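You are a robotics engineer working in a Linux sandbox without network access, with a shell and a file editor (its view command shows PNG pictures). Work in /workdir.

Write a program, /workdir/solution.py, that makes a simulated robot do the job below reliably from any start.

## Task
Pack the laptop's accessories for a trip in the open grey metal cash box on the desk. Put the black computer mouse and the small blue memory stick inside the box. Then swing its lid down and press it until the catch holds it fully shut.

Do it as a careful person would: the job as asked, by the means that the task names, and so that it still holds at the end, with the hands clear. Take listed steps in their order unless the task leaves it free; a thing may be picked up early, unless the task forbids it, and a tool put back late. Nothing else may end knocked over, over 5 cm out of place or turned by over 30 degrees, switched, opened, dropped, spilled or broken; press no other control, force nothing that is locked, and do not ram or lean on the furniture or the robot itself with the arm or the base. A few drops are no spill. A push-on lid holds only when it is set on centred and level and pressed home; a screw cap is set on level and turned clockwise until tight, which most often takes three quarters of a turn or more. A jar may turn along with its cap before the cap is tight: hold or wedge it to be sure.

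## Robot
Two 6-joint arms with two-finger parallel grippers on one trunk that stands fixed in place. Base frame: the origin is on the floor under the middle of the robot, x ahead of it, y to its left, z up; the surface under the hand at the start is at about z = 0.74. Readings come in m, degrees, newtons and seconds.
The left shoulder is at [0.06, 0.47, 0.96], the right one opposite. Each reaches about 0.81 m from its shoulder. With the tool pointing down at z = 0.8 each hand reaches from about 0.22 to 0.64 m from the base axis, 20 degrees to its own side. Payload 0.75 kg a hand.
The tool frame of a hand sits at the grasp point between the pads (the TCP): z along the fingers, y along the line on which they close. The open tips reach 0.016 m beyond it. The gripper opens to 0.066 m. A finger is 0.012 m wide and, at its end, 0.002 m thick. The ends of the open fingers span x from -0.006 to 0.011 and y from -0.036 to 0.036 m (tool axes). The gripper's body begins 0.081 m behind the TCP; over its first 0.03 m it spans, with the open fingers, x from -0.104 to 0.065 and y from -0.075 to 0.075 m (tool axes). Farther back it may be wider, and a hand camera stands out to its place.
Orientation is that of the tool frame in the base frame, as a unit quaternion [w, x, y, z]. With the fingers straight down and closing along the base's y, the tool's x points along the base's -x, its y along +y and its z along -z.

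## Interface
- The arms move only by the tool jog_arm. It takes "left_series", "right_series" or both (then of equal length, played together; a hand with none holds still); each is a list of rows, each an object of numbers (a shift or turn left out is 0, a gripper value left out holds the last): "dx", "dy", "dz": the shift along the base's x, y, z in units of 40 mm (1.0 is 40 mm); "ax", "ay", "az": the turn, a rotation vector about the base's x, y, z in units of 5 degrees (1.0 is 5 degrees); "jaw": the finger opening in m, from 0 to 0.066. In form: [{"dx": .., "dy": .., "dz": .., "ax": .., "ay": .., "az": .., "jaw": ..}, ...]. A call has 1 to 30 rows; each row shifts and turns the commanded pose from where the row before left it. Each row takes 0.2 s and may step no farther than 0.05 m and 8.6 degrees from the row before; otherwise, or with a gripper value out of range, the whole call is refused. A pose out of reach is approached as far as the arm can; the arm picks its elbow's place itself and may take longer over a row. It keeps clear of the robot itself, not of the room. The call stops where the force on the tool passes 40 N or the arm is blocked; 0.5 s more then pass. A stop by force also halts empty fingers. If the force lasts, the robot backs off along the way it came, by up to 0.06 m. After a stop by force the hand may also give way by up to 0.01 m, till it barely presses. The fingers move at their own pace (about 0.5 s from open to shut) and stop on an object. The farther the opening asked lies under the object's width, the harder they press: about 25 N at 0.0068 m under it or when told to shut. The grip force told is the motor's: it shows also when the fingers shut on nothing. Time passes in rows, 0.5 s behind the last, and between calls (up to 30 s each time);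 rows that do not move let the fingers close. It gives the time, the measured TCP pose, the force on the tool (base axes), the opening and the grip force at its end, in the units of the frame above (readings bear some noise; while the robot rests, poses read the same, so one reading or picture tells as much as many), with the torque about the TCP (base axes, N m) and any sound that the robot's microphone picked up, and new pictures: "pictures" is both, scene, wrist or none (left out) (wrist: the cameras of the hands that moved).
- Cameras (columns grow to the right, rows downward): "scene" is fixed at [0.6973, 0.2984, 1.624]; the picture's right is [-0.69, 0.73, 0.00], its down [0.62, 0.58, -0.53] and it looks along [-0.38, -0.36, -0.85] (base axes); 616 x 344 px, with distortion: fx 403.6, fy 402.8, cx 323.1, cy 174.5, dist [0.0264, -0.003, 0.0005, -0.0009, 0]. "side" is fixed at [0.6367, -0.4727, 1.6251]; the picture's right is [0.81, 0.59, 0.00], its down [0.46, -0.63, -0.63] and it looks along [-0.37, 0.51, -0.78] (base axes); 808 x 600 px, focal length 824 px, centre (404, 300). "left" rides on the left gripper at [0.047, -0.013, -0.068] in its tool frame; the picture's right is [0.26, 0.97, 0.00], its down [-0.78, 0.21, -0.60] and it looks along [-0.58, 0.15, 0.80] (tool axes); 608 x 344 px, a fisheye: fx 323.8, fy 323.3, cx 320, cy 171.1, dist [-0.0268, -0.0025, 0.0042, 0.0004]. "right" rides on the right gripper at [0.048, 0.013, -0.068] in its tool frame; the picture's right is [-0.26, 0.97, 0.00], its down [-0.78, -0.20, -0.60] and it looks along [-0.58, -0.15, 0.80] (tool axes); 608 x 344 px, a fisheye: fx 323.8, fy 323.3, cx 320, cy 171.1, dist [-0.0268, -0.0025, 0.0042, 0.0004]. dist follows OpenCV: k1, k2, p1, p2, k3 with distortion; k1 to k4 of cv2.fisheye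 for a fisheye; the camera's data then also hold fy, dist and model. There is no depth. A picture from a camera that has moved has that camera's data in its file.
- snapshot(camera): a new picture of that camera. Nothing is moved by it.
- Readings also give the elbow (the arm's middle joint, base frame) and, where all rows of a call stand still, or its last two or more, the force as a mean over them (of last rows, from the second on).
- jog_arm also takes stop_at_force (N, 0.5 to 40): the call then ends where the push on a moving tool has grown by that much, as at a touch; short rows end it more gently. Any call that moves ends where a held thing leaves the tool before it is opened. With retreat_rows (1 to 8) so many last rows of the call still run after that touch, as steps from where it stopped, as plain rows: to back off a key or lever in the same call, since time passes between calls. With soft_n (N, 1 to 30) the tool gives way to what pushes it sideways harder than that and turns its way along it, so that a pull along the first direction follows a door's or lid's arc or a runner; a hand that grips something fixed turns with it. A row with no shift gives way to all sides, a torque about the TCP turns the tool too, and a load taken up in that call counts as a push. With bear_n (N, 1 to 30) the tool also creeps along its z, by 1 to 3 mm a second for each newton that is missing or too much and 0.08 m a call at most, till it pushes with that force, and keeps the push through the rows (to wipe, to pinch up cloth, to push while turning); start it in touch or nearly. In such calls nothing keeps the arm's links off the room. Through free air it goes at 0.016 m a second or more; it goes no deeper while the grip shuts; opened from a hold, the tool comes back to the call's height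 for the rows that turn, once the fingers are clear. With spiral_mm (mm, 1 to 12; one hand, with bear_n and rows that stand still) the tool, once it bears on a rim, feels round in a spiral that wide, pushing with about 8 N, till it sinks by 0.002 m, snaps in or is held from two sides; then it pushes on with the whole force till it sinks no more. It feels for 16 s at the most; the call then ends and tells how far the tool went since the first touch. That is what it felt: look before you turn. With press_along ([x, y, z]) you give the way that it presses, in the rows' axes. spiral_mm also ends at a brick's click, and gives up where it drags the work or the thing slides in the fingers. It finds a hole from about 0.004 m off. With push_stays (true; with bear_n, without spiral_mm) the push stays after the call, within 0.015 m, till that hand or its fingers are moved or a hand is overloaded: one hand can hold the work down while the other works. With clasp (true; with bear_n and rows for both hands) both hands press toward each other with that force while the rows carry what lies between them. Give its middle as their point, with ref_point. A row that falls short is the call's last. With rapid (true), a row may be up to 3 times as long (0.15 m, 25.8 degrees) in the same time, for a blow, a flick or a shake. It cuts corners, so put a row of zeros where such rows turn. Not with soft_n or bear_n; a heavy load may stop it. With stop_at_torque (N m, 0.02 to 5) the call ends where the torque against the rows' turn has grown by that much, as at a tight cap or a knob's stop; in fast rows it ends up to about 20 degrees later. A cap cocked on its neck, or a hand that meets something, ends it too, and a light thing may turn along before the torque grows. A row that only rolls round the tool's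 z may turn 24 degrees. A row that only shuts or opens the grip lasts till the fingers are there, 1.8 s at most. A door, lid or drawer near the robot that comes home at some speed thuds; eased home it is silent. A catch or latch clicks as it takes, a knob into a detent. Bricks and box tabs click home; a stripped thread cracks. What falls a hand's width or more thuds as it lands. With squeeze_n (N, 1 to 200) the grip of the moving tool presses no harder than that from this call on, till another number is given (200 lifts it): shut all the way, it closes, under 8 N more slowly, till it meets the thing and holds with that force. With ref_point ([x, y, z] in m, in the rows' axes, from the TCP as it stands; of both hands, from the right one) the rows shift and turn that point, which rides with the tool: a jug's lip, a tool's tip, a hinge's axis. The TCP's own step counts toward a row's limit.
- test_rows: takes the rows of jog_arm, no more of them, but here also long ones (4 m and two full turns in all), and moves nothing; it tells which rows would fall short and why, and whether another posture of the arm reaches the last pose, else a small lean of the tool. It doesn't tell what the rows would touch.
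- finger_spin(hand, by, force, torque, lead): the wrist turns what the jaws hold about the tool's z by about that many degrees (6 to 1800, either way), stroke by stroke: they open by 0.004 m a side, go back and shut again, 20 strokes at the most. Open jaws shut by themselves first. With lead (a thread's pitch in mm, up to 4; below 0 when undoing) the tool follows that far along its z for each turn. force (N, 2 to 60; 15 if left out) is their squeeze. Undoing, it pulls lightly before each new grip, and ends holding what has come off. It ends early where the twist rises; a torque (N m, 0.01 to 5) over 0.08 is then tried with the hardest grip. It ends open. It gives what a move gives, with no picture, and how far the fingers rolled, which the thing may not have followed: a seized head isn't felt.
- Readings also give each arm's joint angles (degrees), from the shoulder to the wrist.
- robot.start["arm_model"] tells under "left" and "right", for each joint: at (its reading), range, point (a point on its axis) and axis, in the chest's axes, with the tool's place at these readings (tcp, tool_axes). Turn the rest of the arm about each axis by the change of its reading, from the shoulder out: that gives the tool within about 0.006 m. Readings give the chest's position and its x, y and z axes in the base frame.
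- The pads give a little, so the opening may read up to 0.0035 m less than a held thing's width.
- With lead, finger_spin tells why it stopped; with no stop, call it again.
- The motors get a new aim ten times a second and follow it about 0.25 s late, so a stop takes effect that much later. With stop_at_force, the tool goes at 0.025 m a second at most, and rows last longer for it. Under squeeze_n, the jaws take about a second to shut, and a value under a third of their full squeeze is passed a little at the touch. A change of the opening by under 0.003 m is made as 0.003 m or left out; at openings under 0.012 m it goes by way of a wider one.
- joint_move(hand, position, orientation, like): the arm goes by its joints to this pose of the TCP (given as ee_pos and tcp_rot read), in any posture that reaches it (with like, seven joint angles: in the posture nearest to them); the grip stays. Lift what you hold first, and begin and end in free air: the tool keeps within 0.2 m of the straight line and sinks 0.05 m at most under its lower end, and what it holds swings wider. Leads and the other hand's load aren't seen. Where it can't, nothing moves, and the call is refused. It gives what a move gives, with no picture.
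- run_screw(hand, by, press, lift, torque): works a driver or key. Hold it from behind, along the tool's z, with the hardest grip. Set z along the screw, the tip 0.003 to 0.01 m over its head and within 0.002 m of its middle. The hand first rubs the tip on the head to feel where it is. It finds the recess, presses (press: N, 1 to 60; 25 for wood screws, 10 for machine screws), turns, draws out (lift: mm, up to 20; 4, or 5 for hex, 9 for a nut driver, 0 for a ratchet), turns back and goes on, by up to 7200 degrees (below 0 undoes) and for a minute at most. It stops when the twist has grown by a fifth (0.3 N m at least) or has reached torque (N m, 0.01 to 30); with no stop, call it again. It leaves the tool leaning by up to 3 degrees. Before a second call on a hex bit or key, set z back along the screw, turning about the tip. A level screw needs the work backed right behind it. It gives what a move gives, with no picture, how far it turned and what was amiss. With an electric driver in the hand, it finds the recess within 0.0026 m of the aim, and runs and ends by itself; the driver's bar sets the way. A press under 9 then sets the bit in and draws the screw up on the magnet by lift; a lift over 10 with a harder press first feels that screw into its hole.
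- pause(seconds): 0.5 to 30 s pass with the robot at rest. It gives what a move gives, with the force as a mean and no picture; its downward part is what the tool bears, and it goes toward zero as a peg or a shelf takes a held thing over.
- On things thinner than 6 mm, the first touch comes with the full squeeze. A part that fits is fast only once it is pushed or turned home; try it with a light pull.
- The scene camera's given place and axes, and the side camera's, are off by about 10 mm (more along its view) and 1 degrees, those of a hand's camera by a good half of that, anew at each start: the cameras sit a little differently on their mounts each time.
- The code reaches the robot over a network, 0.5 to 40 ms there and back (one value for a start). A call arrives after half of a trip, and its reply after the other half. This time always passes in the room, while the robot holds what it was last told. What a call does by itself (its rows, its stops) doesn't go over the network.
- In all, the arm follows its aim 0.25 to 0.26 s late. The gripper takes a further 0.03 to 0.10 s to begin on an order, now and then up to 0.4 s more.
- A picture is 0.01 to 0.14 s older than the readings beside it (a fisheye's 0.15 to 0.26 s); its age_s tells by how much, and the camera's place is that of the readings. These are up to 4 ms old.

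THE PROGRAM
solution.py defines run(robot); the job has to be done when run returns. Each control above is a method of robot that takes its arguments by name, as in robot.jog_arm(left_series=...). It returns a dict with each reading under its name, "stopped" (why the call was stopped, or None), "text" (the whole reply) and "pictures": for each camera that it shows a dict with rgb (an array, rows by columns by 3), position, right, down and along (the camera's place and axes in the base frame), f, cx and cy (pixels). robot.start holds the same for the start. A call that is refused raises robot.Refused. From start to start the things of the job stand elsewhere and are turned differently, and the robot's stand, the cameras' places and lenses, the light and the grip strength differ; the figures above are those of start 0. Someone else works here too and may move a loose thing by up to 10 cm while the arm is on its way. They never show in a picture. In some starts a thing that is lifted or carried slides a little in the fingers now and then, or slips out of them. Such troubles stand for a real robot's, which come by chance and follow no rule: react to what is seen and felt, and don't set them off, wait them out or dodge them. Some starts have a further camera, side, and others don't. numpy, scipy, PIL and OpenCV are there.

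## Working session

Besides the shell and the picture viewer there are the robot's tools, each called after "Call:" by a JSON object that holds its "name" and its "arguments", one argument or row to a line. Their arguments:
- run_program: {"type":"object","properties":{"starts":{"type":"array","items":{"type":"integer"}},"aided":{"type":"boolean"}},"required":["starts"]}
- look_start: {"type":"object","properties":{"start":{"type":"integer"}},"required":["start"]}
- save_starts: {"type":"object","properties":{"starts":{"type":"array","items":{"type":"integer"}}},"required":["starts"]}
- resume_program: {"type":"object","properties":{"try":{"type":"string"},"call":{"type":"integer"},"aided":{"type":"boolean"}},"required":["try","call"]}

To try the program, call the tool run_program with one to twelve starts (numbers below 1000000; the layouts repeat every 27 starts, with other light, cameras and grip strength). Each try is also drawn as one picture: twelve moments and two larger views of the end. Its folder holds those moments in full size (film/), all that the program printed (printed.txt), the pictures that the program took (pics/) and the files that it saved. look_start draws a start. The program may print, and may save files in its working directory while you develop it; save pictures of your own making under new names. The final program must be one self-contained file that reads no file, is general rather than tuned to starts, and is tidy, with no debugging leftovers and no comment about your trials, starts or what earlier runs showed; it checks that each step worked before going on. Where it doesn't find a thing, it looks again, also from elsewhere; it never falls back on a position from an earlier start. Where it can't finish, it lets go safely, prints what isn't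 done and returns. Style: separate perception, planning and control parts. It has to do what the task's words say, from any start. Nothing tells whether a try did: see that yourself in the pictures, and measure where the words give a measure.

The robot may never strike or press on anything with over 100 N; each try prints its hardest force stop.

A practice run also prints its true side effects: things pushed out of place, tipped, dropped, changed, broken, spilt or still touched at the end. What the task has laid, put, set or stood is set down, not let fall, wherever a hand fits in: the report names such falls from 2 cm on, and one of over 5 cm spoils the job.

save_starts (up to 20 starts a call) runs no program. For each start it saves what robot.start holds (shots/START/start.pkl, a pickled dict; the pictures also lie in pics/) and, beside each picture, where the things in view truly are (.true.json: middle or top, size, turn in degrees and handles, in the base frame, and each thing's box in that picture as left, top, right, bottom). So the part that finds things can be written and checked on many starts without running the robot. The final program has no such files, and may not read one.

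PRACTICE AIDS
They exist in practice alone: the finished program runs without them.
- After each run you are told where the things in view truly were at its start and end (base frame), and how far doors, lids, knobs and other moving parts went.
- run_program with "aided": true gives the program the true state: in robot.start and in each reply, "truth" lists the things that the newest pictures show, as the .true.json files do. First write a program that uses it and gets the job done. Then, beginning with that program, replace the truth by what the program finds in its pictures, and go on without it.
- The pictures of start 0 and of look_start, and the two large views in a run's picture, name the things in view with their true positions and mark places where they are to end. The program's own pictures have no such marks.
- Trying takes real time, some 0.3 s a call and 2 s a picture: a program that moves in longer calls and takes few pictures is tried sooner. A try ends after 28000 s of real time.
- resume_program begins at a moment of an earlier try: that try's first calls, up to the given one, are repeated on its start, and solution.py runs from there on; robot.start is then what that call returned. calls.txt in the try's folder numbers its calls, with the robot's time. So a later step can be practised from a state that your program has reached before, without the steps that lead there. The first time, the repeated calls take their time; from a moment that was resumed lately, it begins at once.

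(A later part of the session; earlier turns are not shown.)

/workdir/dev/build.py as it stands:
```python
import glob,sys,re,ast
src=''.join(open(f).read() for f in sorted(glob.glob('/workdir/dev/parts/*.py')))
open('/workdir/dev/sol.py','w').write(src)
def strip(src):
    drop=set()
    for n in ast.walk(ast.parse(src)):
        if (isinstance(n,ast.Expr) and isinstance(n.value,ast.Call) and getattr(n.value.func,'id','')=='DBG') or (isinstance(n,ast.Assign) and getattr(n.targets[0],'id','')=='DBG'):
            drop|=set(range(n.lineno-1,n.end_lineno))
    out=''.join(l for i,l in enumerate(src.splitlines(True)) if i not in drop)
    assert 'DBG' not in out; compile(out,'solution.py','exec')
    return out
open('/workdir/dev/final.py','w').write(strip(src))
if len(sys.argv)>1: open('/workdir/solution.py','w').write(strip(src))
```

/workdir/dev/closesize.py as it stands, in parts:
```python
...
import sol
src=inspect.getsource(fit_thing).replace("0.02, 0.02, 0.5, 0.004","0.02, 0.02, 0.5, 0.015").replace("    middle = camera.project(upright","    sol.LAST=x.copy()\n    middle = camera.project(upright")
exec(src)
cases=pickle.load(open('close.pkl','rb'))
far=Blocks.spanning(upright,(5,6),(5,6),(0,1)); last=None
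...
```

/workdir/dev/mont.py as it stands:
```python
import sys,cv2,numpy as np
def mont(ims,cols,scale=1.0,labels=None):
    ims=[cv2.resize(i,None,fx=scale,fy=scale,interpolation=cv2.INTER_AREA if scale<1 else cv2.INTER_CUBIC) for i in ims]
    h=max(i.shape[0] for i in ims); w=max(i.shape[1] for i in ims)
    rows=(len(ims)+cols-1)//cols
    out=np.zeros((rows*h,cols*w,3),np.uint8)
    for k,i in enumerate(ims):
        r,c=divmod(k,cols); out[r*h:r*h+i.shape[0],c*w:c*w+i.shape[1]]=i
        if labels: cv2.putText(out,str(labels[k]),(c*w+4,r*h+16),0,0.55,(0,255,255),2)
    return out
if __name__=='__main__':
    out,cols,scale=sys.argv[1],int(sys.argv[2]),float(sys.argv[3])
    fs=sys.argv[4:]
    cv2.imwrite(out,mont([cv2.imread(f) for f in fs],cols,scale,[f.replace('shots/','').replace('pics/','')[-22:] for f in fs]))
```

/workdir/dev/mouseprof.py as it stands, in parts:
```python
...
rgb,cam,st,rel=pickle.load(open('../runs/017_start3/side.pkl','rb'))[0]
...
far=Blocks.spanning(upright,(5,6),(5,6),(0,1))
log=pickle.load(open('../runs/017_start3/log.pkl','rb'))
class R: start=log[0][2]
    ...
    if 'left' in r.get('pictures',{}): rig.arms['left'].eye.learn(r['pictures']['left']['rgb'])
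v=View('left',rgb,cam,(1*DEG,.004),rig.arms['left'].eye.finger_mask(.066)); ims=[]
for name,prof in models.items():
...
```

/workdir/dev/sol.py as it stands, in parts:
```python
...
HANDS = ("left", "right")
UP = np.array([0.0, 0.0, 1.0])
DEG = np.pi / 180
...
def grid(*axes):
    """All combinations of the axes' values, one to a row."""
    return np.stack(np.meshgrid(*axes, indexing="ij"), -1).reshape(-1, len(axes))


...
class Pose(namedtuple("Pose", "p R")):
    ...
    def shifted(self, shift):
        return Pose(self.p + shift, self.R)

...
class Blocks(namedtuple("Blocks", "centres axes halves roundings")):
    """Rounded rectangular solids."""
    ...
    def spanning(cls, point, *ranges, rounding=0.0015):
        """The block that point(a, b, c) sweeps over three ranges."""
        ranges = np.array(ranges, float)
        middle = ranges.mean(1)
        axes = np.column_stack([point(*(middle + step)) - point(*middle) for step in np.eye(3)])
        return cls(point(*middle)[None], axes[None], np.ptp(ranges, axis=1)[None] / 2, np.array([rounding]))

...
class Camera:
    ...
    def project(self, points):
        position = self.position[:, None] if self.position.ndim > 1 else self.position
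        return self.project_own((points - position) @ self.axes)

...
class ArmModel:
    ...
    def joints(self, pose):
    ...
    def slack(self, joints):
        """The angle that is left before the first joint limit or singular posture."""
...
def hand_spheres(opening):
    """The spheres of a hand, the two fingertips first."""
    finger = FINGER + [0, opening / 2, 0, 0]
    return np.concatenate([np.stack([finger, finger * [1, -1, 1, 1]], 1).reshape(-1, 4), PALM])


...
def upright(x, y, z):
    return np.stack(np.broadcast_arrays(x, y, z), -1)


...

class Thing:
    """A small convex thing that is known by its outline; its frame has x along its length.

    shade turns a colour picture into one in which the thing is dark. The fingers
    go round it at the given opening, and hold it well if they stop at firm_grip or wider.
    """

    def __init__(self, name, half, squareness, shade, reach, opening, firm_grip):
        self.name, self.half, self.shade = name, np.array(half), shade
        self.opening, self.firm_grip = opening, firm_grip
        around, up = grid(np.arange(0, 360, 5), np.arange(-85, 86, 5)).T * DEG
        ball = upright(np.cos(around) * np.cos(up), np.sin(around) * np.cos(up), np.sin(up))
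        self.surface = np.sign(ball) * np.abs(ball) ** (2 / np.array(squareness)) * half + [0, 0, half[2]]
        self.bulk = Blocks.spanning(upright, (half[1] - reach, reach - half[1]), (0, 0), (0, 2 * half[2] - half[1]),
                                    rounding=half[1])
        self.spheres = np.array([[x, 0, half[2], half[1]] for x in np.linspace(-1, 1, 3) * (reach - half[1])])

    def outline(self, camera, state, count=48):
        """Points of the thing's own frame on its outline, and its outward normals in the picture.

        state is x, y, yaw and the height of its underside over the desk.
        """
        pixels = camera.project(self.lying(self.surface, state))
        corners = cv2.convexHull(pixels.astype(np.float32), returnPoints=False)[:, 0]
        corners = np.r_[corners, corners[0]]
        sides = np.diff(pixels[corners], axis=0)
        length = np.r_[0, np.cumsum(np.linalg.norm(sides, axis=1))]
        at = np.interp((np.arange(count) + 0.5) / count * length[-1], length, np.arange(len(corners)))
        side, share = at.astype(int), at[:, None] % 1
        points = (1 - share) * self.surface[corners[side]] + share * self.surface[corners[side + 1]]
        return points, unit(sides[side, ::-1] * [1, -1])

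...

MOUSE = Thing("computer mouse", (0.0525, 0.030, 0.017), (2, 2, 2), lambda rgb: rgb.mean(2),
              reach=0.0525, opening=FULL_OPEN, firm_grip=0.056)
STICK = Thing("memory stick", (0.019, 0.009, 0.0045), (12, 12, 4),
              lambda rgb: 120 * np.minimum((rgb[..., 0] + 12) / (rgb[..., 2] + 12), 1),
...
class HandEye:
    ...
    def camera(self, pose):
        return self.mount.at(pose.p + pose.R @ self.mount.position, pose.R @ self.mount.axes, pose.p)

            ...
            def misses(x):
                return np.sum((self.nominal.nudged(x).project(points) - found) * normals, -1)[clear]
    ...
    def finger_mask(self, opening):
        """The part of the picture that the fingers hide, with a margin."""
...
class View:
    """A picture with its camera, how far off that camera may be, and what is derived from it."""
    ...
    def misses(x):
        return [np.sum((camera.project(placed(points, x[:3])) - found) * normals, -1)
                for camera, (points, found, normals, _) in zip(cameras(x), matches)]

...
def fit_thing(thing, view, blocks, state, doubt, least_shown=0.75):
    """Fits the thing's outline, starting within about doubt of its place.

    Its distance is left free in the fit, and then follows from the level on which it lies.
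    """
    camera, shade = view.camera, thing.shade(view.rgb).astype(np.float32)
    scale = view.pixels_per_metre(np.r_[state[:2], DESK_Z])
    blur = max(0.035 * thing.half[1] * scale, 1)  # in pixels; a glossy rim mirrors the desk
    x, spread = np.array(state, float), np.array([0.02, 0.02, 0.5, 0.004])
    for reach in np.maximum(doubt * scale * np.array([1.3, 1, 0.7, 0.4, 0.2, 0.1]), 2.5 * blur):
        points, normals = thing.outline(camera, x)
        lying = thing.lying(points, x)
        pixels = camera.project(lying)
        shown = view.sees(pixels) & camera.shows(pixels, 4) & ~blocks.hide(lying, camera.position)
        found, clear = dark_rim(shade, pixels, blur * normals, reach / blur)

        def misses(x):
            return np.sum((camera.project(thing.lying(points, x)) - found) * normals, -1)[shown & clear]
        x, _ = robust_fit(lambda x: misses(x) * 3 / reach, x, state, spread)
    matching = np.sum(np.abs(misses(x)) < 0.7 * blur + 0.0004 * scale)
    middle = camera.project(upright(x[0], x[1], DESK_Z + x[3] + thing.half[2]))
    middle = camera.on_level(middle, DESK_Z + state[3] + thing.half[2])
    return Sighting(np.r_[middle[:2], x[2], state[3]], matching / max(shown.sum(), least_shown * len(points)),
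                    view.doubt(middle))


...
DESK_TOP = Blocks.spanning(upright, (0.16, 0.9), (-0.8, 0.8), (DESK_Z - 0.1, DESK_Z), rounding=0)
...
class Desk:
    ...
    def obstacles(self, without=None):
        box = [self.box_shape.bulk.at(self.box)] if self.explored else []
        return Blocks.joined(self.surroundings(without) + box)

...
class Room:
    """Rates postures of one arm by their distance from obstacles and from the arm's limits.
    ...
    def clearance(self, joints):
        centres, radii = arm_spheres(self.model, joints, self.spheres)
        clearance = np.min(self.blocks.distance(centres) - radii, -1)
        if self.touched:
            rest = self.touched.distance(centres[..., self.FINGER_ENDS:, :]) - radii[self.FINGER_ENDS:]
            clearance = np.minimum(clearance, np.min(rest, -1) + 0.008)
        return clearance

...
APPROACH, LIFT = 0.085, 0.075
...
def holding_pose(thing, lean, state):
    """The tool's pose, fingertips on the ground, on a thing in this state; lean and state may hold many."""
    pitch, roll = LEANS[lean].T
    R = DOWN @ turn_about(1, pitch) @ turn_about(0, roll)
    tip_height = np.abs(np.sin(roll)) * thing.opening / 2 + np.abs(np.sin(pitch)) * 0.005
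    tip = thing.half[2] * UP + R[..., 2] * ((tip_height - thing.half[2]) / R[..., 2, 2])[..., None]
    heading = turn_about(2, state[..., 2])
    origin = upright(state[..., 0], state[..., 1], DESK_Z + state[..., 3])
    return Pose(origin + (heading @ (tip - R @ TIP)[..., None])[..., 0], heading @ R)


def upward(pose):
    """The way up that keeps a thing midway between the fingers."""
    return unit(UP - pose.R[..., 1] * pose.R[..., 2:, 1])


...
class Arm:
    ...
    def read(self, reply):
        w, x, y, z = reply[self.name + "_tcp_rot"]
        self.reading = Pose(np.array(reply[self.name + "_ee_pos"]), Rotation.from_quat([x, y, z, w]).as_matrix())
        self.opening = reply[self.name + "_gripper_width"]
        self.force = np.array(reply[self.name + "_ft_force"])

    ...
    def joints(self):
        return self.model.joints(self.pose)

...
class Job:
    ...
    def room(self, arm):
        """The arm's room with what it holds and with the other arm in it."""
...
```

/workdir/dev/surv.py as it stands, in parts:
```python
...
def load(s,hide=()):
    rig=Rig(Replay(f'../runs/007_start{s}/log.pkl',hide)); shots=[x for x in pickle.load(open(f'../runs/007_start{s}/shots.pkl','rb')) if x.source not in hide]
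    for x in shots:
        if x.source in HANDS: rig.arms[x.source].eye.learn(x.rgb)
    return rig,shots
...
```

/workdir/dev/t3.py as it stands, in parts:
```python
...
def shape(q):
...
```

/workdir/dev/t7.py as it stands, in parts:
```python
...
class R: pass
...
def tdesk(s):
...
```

View /workdir/pics/log.png

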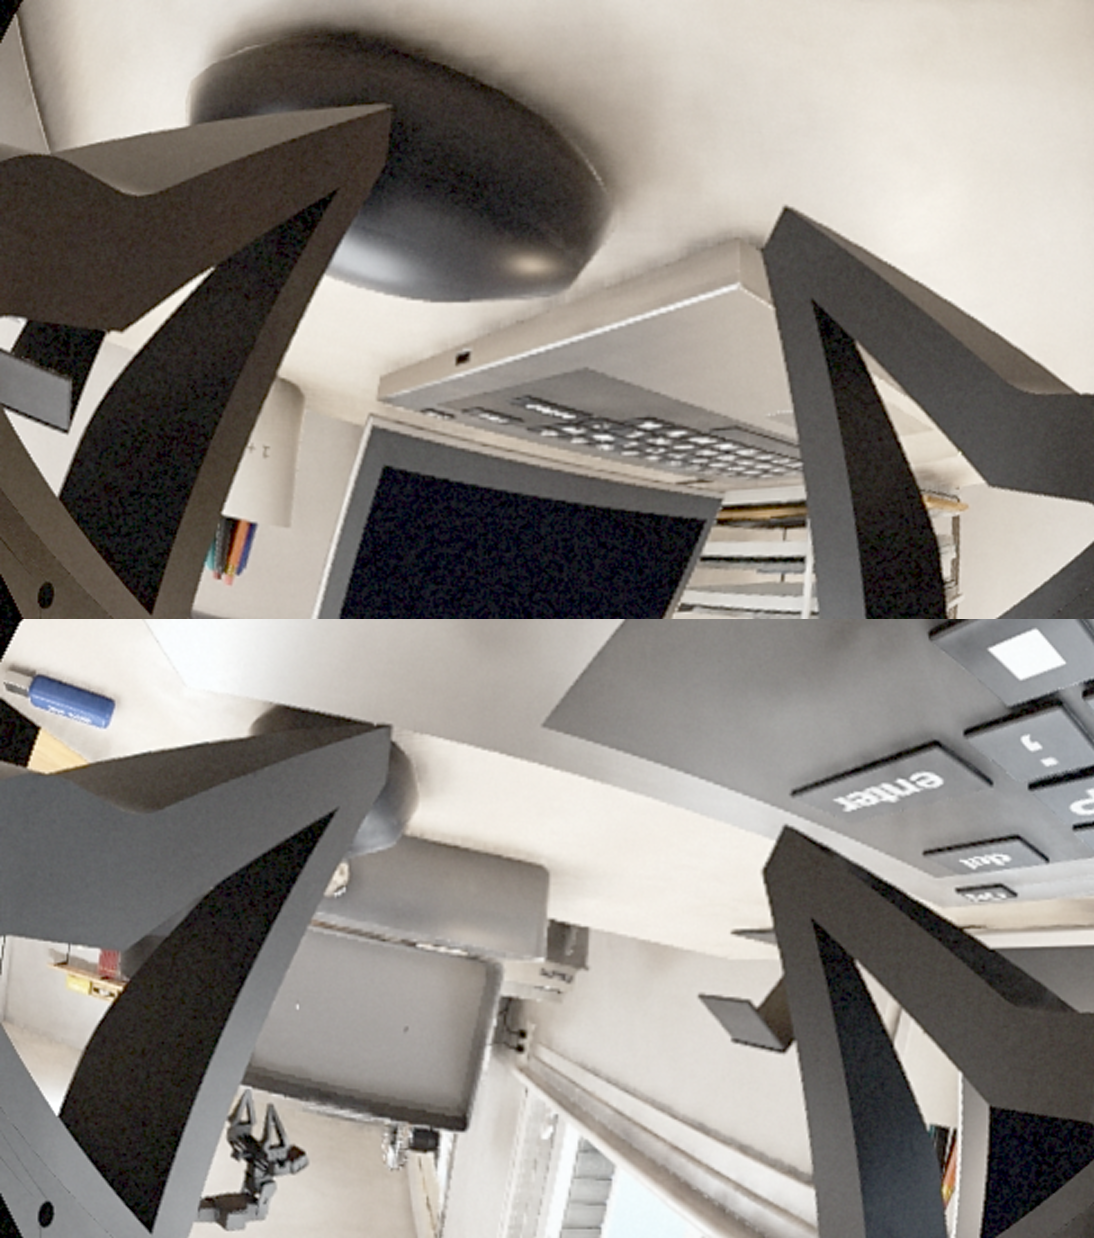

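```bash
cd /workdir/dev && python - <<'EOF'
s=open('mouseprof.py').read()
a=s.index("log=pickle"); b=s.index("v=View")
s=s[:a]+"hid=np.zeros(rgb.shape[:2],np.uint8); cv2.fillPoly(hid,[np.int32([[0,75],[222,52],[222,100],[90,344],[0,344]])],1)\n"+s[b:].replace("rig.arms['left'].eye.finger_mask(.066)","hid")
open('mouseprof.py','w').write(s)
EOF
python mouseprof.py
```

```text
half Sighting(state=array([0.35661422, 0.10117515, 1.56182774, 0.        ]), support=np.float64(0.7894736842105263), doubt=np.float64(0.005204367567039296))
half5 Sighting(state=array([0.35492887, 0.098785  , 1.60693445, 0.        ]), support=np.float64(0.8108108108108109), doubt=np.float64(0.005186109812079216))
half10 Sighting(state=array([0.35079785, 0.09839474, 1.57941152, 0.        ]), support=np.float64(0.7368421052631579), doubt=np.float64(0.005124344611950502))
```

View /workdir/pics/log.png

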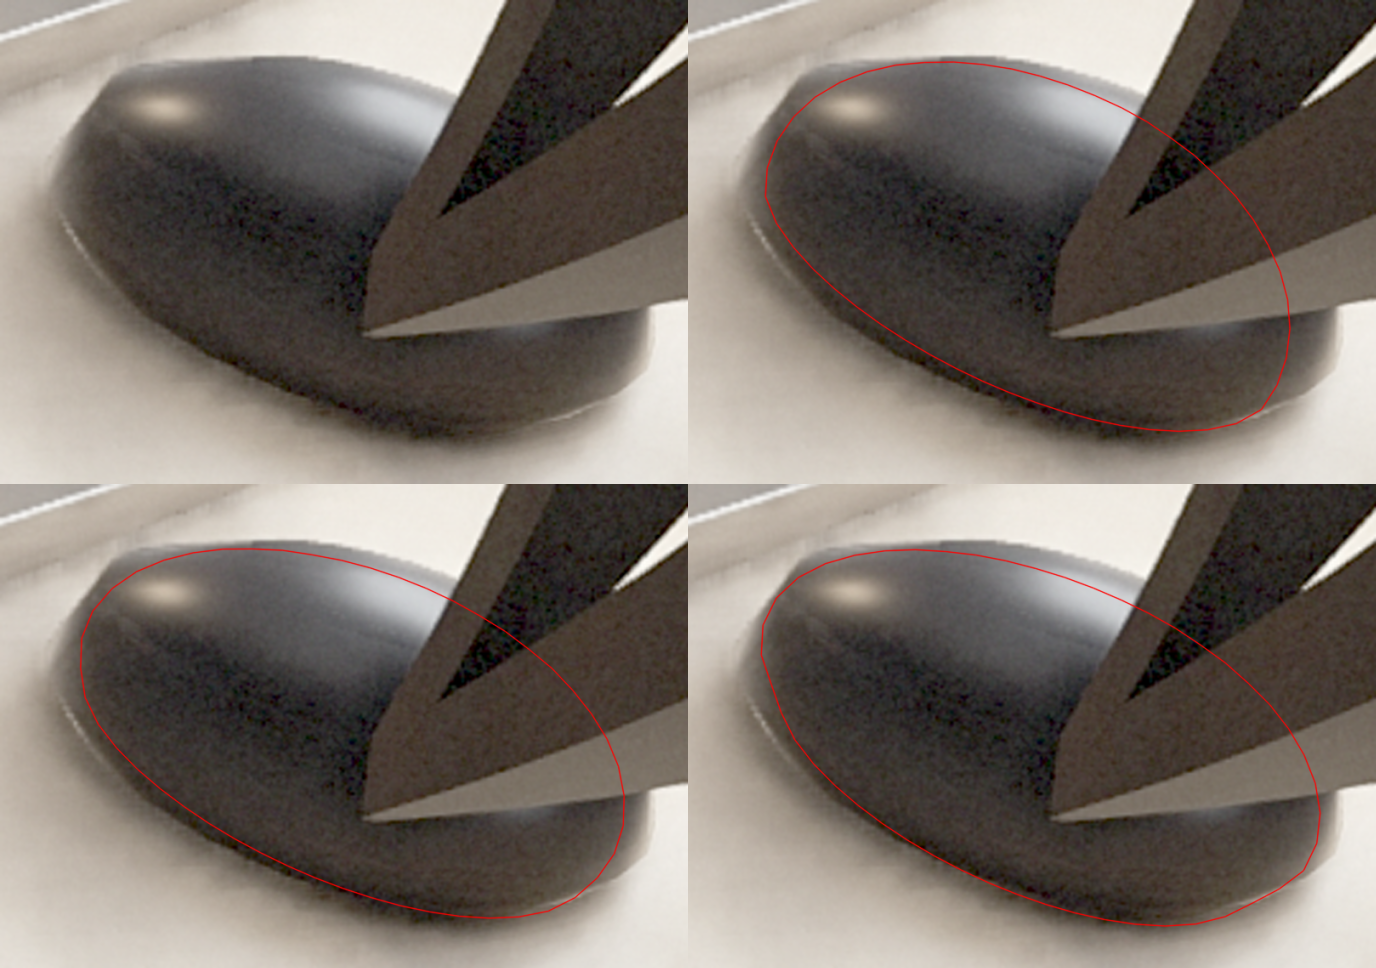

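```bash
cd /workdir/dev && cat > proffit.py <<'EOF'
import pickle,sys,inspect
from sol import *
import sol
src=inspect.getsource(fit_thing).replace("0.02, 0.02, 0.5, 0.004","0.02, 0.02, 0.5, 0.01").replace("    middle = camera.project(upright","    sol.LAST=x.copy(),np.mean(np.minimum(np.abs(misses(x))/scale*1e3,1.5))\n    middle = camera.project(upright")
exec(src)
cases=[c for c in pickle.load(open('close.pkl','rb')) if not(c[0]=='011_start60' and c[1]>70)]
far=Blocks.spanning(upright,(5,6),(5,6),(0,1))
views=[(View('left',rgb,cam,(1*DEG,.004),hid),exp,p) for name,i,rgb,cam,hid,exp,p in cases[::2]+cases[-9::2]]
def surf(zw,n,base,H=.034):
    a=np.arange(0,360,5)*DEG; t=np.linspace(0,np.pi/2,14)
    prof=[(0,base)]+[(zw+(H-zw)*np.sin(u)**(2/n),np.cos(u)**(2/n)) for u in t]
    return np.concatenate([upright(.0525*s*np.cos(a),.03*s*np.sin(a),z) for z,s in prof])
MOUSE.surface=surf(.007,2,.95)
good=[]
for v,e,p in views:
    s=fit_thing(MOUSE,v,far,e,.012,.55)
    if s.support>.8: good.append((v,s.state,p))
print(len(views),len(good))
for zw,n,base,H in [(z,n,b,.034) for z in(.002,.005,.008,.011) for n in(1.8,2,2.4) for b in(.95,)]+[(.008,2,.88,.034),(.008,2,1,.034),(.008,2,.95,.031)]:
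    MOUSE.surface=surf(zw,n,base,H); r=[]
    for v,e,p in good:
        s=fit_thing(MOUSE,v,far,e,.004,.55); r.append((sol.LAST[0][3]*1e3,sol.LAST[1],p))
    r=np.array(r); neg=r[:,2]<-10
    print(zw,n,base,H,'level %.1f+-%.1f (neg %.1f pos %.1f) resid %.3f neg %.3f'%(np.median(r[:,0]),r[:,0].std(),np.median(r[neg,0]),np.median(r[~neg,0]),r[:,1].mean(),r[neg,1].mean()))
EOF
python proffit.py
```

```text
87 84
0.002 1.8 0.95 0.034 level 1.0+-4.4 (neg 0.6 pos 1.1) resid 0.209 neg 0.317
0.002 2 0.95 0.034 level -0.7+-4.4 (neg -0.9 pos -0.7) resid 0.190 neg 0.289
0.002 2.4 0.95 0.034 level -3.8+-4.3 (neg -3.8 pos -3.6) resid 0.171 neg 0.251
0.005 1.8 0.95 0.034 level -1.1+-4.6 (neg -0.5 pos -1.3) resid 0.220 neg 0.331
0.005 2 0.95 0.034 level -2.6+-4.5 (neg -2.2 pos -2.6) resid 0.200 neg 0.298
0.005 2.4 0.95 0.034 level -5.4+-4.4 (neg -5.0 pos -5.4) resid 0.186 neg 0.277
0.008 1.8 0.95 0.034 level -3.3+-4.7 (neg -2.1 pos -3.8) resid 0.230 neg 0.349
0.008 2 0.95 0.034 level -4.6+-4.6 (neg -3.6 pos -4.9) resid 0.214 neg 0.318
0.008 2.4 0.95 0.034 level -7.0+-4.5 (neg -6.1 pos -7.1) resid 0.196 neg 0.291
0.011 1.8 0.95 0.034 level -5.5+-4.8 (neg -3.8 pos -6.1) resid 0.250 neg 0.382
0.011 2 0.95 0.034 level -6.5+-4.7 (neg -5.2 pos -7.1) resid 0.232 neg 0.351
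0.011 2.4 0.95 0.034 level -8.6+-4.6 (neg -7.5 pos -9.0) resid 0.212 neg 0.318
0.008 2 0.88 0.034 level -4.6+-4.6 (neg -3.6 pos -4.9) resid 0.213 neg 0.315
0.008 2 1 0.034 level -5.0+-4.5 (neg -4.3 pos -5.1) resid 0.207 neg 0.296
0.008 2 0.95 0.031 level -3.6+-4.8 (neg -2.0 pos -4.1) resid 0.230 neg 0.350
```

```bash
cd /workdir/dev && python - <<'EOF'
p='/workdir/dev/parts/15_models.py'; s=open(p).read()
a=s.index('class Thing:'); b=s.index('    def outline(self')
s=s[:a]+'''class Thing:
    """A small dome on a flat base that is known by its outline; its frame has x along its length.

    shade turns a colour picture into one in which the thing is dark. The fingers go round it
    at the given opening, and hold it well at its waist, where they stop at firm_grip or wider.
    """
    WAIST = 0.005

    def __init__(self, name, half, squareness, shade, reach, opening, firm_grip):
        self.name, self.half, self.shade = name, np.array(half), shade
        self.opening, self.firm_grip = opening, firm_grip
        around, up = grid(np.arange(0, 360, 5), np.arange(0, 86, 5)).T * DEG
        plan, profile = (np.sign(circle) * np.abs(circle) ** (2 / power) for circle, power in zip(
            (np.array([np.cos(around), np.sin(around)]), np.array([np.cos(up), np.sin(up)])), squareness))
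        self.surface = upright(*(plan * profile[0]), 2 * profile[1]) * half
        self.bulk = Blocks.spanning(upright, (half[1] - reach, reach - half[1]), (0, 0), (0, 2 * half[2] - half[1]),
                                    rounding=half[1])
        self.spheres = np.array([[x, 0, half[2], half[1]] for x in np.linspace(-1, 1, 3) * (reach - half[1])])

'''+s[b:]
s=s.replace("(0.0525, 0.030, 0.017), (2, 2, 2)","(0.0525, 0.030, 0.017), (2, 2.3)").replace("(12, 12, 4)","(12, 10)")
open(p,'w').write(s)
p='/workdir/dev/parts/40_plan.py'; s=open(p).read()
s=s.replace("tip = thing.half[2] * UP + R[..., 2] * ((tip_height - thing.half[2]) / R[..., 2, 2])[..., None]","tip = thing.WAIST * UP + R[..., 2] * ((tip_height - thing.WAIST) / R[..., 2, 2])[..., None]")
open(p,'w').write(s)
EOF
python build.py
cat > t9.py <<'EOF'
from t7 import *
import sol
L=sol.LEANS
def why(d,st):
    obs=d.obstacles(without=MOUSE); out=[]
    for h in HANDS:
        m=M[h]; room=Room(m,hand_spheres(.066),obs,DESK_TOP)
        for end in (0,1):
            s=st+[0,0,end*np.pi,0]; line=f'{h[0]}{end} '
            for l in np.where(L[:,1]==0)[0]:
                p=holding_pose(MOUSE,l,s); ps=[p,p.shifted(LIFT*upward(p)),p.shifted(-APPROACH*p.R[:,2]),p.shifted(-.5*APPROACH*p.R[:,2])]
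                J=np.array([m.joints(q) for q in ps]); line+='%3d:%3d/%-3d '%(round(L[l,0]/DEG),m.slack(J).min()/DEG,room.clearance(J).min()*1e3)
            print(line)
for s in map(int,sys.argv[1:]):
    d=tdesk(s); print(s,d.things[MOUSE],d.box); why(d,d.things[MOUSE])
EOF
python t9.py 10 22; python mont.py ../pics/log.png 2 1.0 ../shots/10/pics/*scene.png ../shots/22/pics/*scene.png
```

```text
10 [0.426      0.046      2.67035376 0.        ] [ 0.371     -0.166     -0.6981317]
l0 -40:-12/-1  -32:-11/-7  -24:-10/-14 -16: -9/-21  -8:  0/-26   0:  5/-31   8:  6/-30  16:  8/-28  24: 10/-31  32:  8/-18  40:  6/-10 
l1 -40:  6/-15 -32:  9/-22 -24: 18/-30 -16: 22/-30  -8: 18/-30   0: 12/-30   8: -7/-25  16: -9/-19  24:-10/-12  32:-11/-5   40:-13/-3  
r0 -40:-13/-36 -32:-11/-35 -24:-10/-34 -16: -9/-33  -8: -9/-32   0: -9/-31   8: -9/-32  16: -9/-33  24:-10/-34  32:-12/-27  40:-13/-20 
r1 -40:-13/-28 -32:-11/-34 -24:-10/-35 -16: -9/-34  -8: -9/-34   0: -9/-32   8: -9/-32  16: -9/-33  24:-10/-35  32:-11/-35  40:-13/-36 
22 [0.559      0.126      2.75762022 0.        ] [ 0.3210053  -0.07279007  0.069886  ]
l0 -40:-12/-6  -32:-11/-11 -24:-10/-13 -16: -9/-12  -8: -9/-17   0: -7/-12   8:  2/-10  16:  3/-10  24:  5/-9   32:  7/-7   40:  0/-5  
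l1 -40:  0/-8  -32:  9/-9  -24: 18/-10 -16: 14/-10  -8:  7/-12   0: -9/-12   8: -9/-18  16: -9/-13  24:-10/-13  32:-11/-10  40:-12/-5  
r0 -40:-12/-11 -32:-11/-13 -24:-10/-10 -16: -9/-4   -8: -9/-8    0: -9/-21   8: -9/-32  16: -9/-40  24:-10/-36  32:-11/-39  40:-12/-52 
r1 -40:-12/-52 -32:-11/-37 -24:-10/-33 -16: -9/-26  -8: -9/-17   0: -9/-12   8: -9/-7   16: -9/-1   24:-10/-7   32:-11/-13  40:-12/-15 
```

View /workdir/pics/log.png

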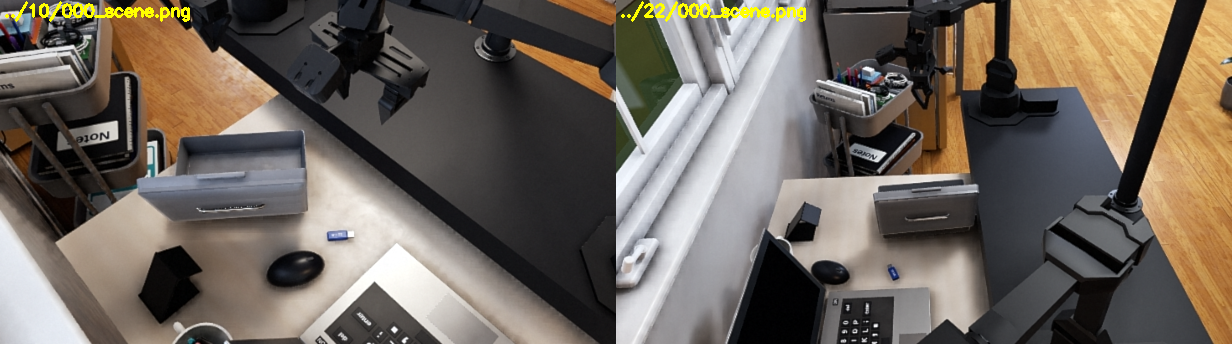

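```bash
cd /workdir/dev && cat > gripstat.py <<'EOF'
import sys,pickle,glob,numpy as np
from scipy.spatial.transform import Rotation
B=[]
for d in sorted(sum((glob.glob(a+'/log.pkl') for a in sys.argv[1:]),[])):
    log=pickle.load(open(d,'rb')); line=''
    for i,(n,k,r) in enumerate(log):
        if n!='jog_arm': continue
        h='left' if 'left_series' in k else 'right'; rows=k[h+'_series']; J=r[h+'_joint angles']
        B.append((J[3]-11.23,np.linalg.norm(r[h+'_ft_force']),bool(r['stopped'])))
        if rows[0].get('jaw')==0 and r[h+'_gripper_width']>.04:
            w,x,y,z=r[h+'_tcp_rot']; R=Rotation.from_quat([x,y,z,w]).as_matrix(); W=[]
            for n2,k2,r2 in log[i:]:
                if n2=='jog_arm' and h+'_series' in k2:
                    if W and 'jaw' in k2[h+'_series'][0]: break
                    W.append(r2[h+'_gripper_width']*1e3)
            line+=' | %s p%.0f r%.0f F%.0f %.1f %.1f %.1f'%(h[0],np.degrees(np.arcsin(R[2,0])),np.degrees(np.arcsin(R[2,1])),r[h+'_grasp_force'],W[0],W[min(1,len(W)-1)],W[-1])
    print(d[8:-8],line)
B=np.array(B)
for lo in range(10,70,5):
    m=(B[:,0]>=lo)&(B[:,0]<lo+5)
    if m.any(): print(lo,m.sum(),np.percentile(B[m,1],[50,90,100]).round(),B[m,2].sum())
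EOF
python gripstat.py '../runs/009*' '../runs/01[1-6]*'
```

```text
009_start54  | l p28 r8 F29 58.0 58.0 58.0
009_start55  | l p26 r1 F27 58.8 58.8 58.8
009_start59  | l p-12 r10 F20 54.4 0.0 0.0 | l p12 r7 F19 52.8 0.0 0.0 | l p-21 r-6 F20 56.8 0.0 0.0 | l p29 r-2 F20 58.8 58.8 58.8
009_start64  | l p8 r-7 F28 57.2 53.6 53.6 | l p30 r1 F28 59.0 59.0 58.7
009_start76  | l p4 r-10 F28 56.4 54.5 54.3
009_start78  | r p-9 r-2 F33 58.6 58.6 58.6
011_start103  | l p-7 r7 F33 58.9 55.2 55.2 | l p-6 r7 F33 58.9 0.0 0.0 | l p-7 r6 F34 59.4 59.4 59.1
011_start56  | l p31 r3 F26 58.6 58.6 58.0
011_start59  | l p6 r-7 F20 59.6 59.6 59.6
011_start60  | l p-13 r7 F22 58.8 54.2 0.0 | l p14 r-7 F23 56.4 57.1 56.8
011_start61  | l p-12 r-2 F27 58.8 58.8 58.8 | r p-16 r-2 F26 58.8 58.8 58.8
011_start91  | l p9 r-8 F21 58.9 58.9 58.1 | l p31 r0 F21 58.9 58.9 57.8
012_start43  | l p-7 r-9 F33 59.4 59.4 59.4 | l p-6 r9 F33 58.0 0.0 0.0 | l p-14 r-0 F34 58.8 58.8 58.8 | l p-7 r-10 F33 59.4 59.6 59.0 | l p-6 r9 F33 58.8 0.0 0.0 | l p-6 r-5 F33 59.2 59.2 59.2 | l p-7 r-10 F33 59.6 59.4 59.4 | l p-6 r8 F33 59.0 0.0 0.0 | l p-15 r-1 F33 58.8 58.8 58.8 | l p-6 r4 F33 59.2 0.0 0.0
012_start52  | l p10 r-9 F33 59.6 59.6 59.4 | l p-18 r8 F33 58.5 0.0 0.0 | l p-18 r-1 F33 58.7 58.7 58.3 | l p10 r-9 F33 59.4 0.0 0.0 | l p-18 r8 F33 58.5 0.0 0.0 | l p26 r-4 F33 59.4 59.4 59.4 | l p26 r-7 F33 59.2 59.2 58.3 | l p-26 r7 F32 58.3 0.0 0.0 | l p18 r1 F33 58.7 58.7 58.7 | l p-18 r4 F34 59.0 59.0 59.0
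012_start53  | l p-7 r-11 F33 59.4 59.4 59.4 | l p-15 r7 F32 58.3 55.4 55.1 | l p-7 r-2 F33 58.9 58.9 58.9 | l p-7 r-11 F33 59.4 59.4 59.4 | l p-15 r7 F33 58.3 55.6 54.3 | l p-7 r-6 F33 59.1 59.1 59.1 | l p-8 r-11 F33 59.4 0.0 0.0 | l p15 r10 F33 59.4 59.4 59.4 | l p23 r1 F33 58.9 60.2 0.0 | l p15 r5 F34 59.1 59.1 58.6
013_start43  | l p-7 r9 F33 53.6 48.0 0.0 | l p-15 r-1 F33 58.2 58.2 57.6 | l p14 r-9 F32 56.0 56.0 55.2
014_start52  | l p-18 r8 F33 58.3 56.5 0.0 | l p-18 r8 F33 58.3 56.3 0.0 | l p10 r-9 F34 59.4 59.4 59.4 | l p-18 r-1 F33 58.7 58.7 58.7
016_start108  | l p-13 r5 F22 59.2 59.2 59.2 | r p-29 r2 F22 59.0 59.0 59.0
10 2 [26. 26. 26.] 0.0
15 6 [17. 27. 29.] 0.0
20 16 [28. 33. 36.] 3.0
25 64 [22. 33. 40.] 0.0
30 196 [23. 33. 39.] 0.0
35 276 [19. 31. 39.] 1.0
40 537 [19. 28. 37.] 0.0
45 453 [17. 26. 31.] 3.0
50 286 [18. 25. 31.] 3.0
55 255 [17. 23. 27.] 1.0
60 256 [15. 21. 28.] 2.0
65 402 [13. 21. 29.] 2.0
```

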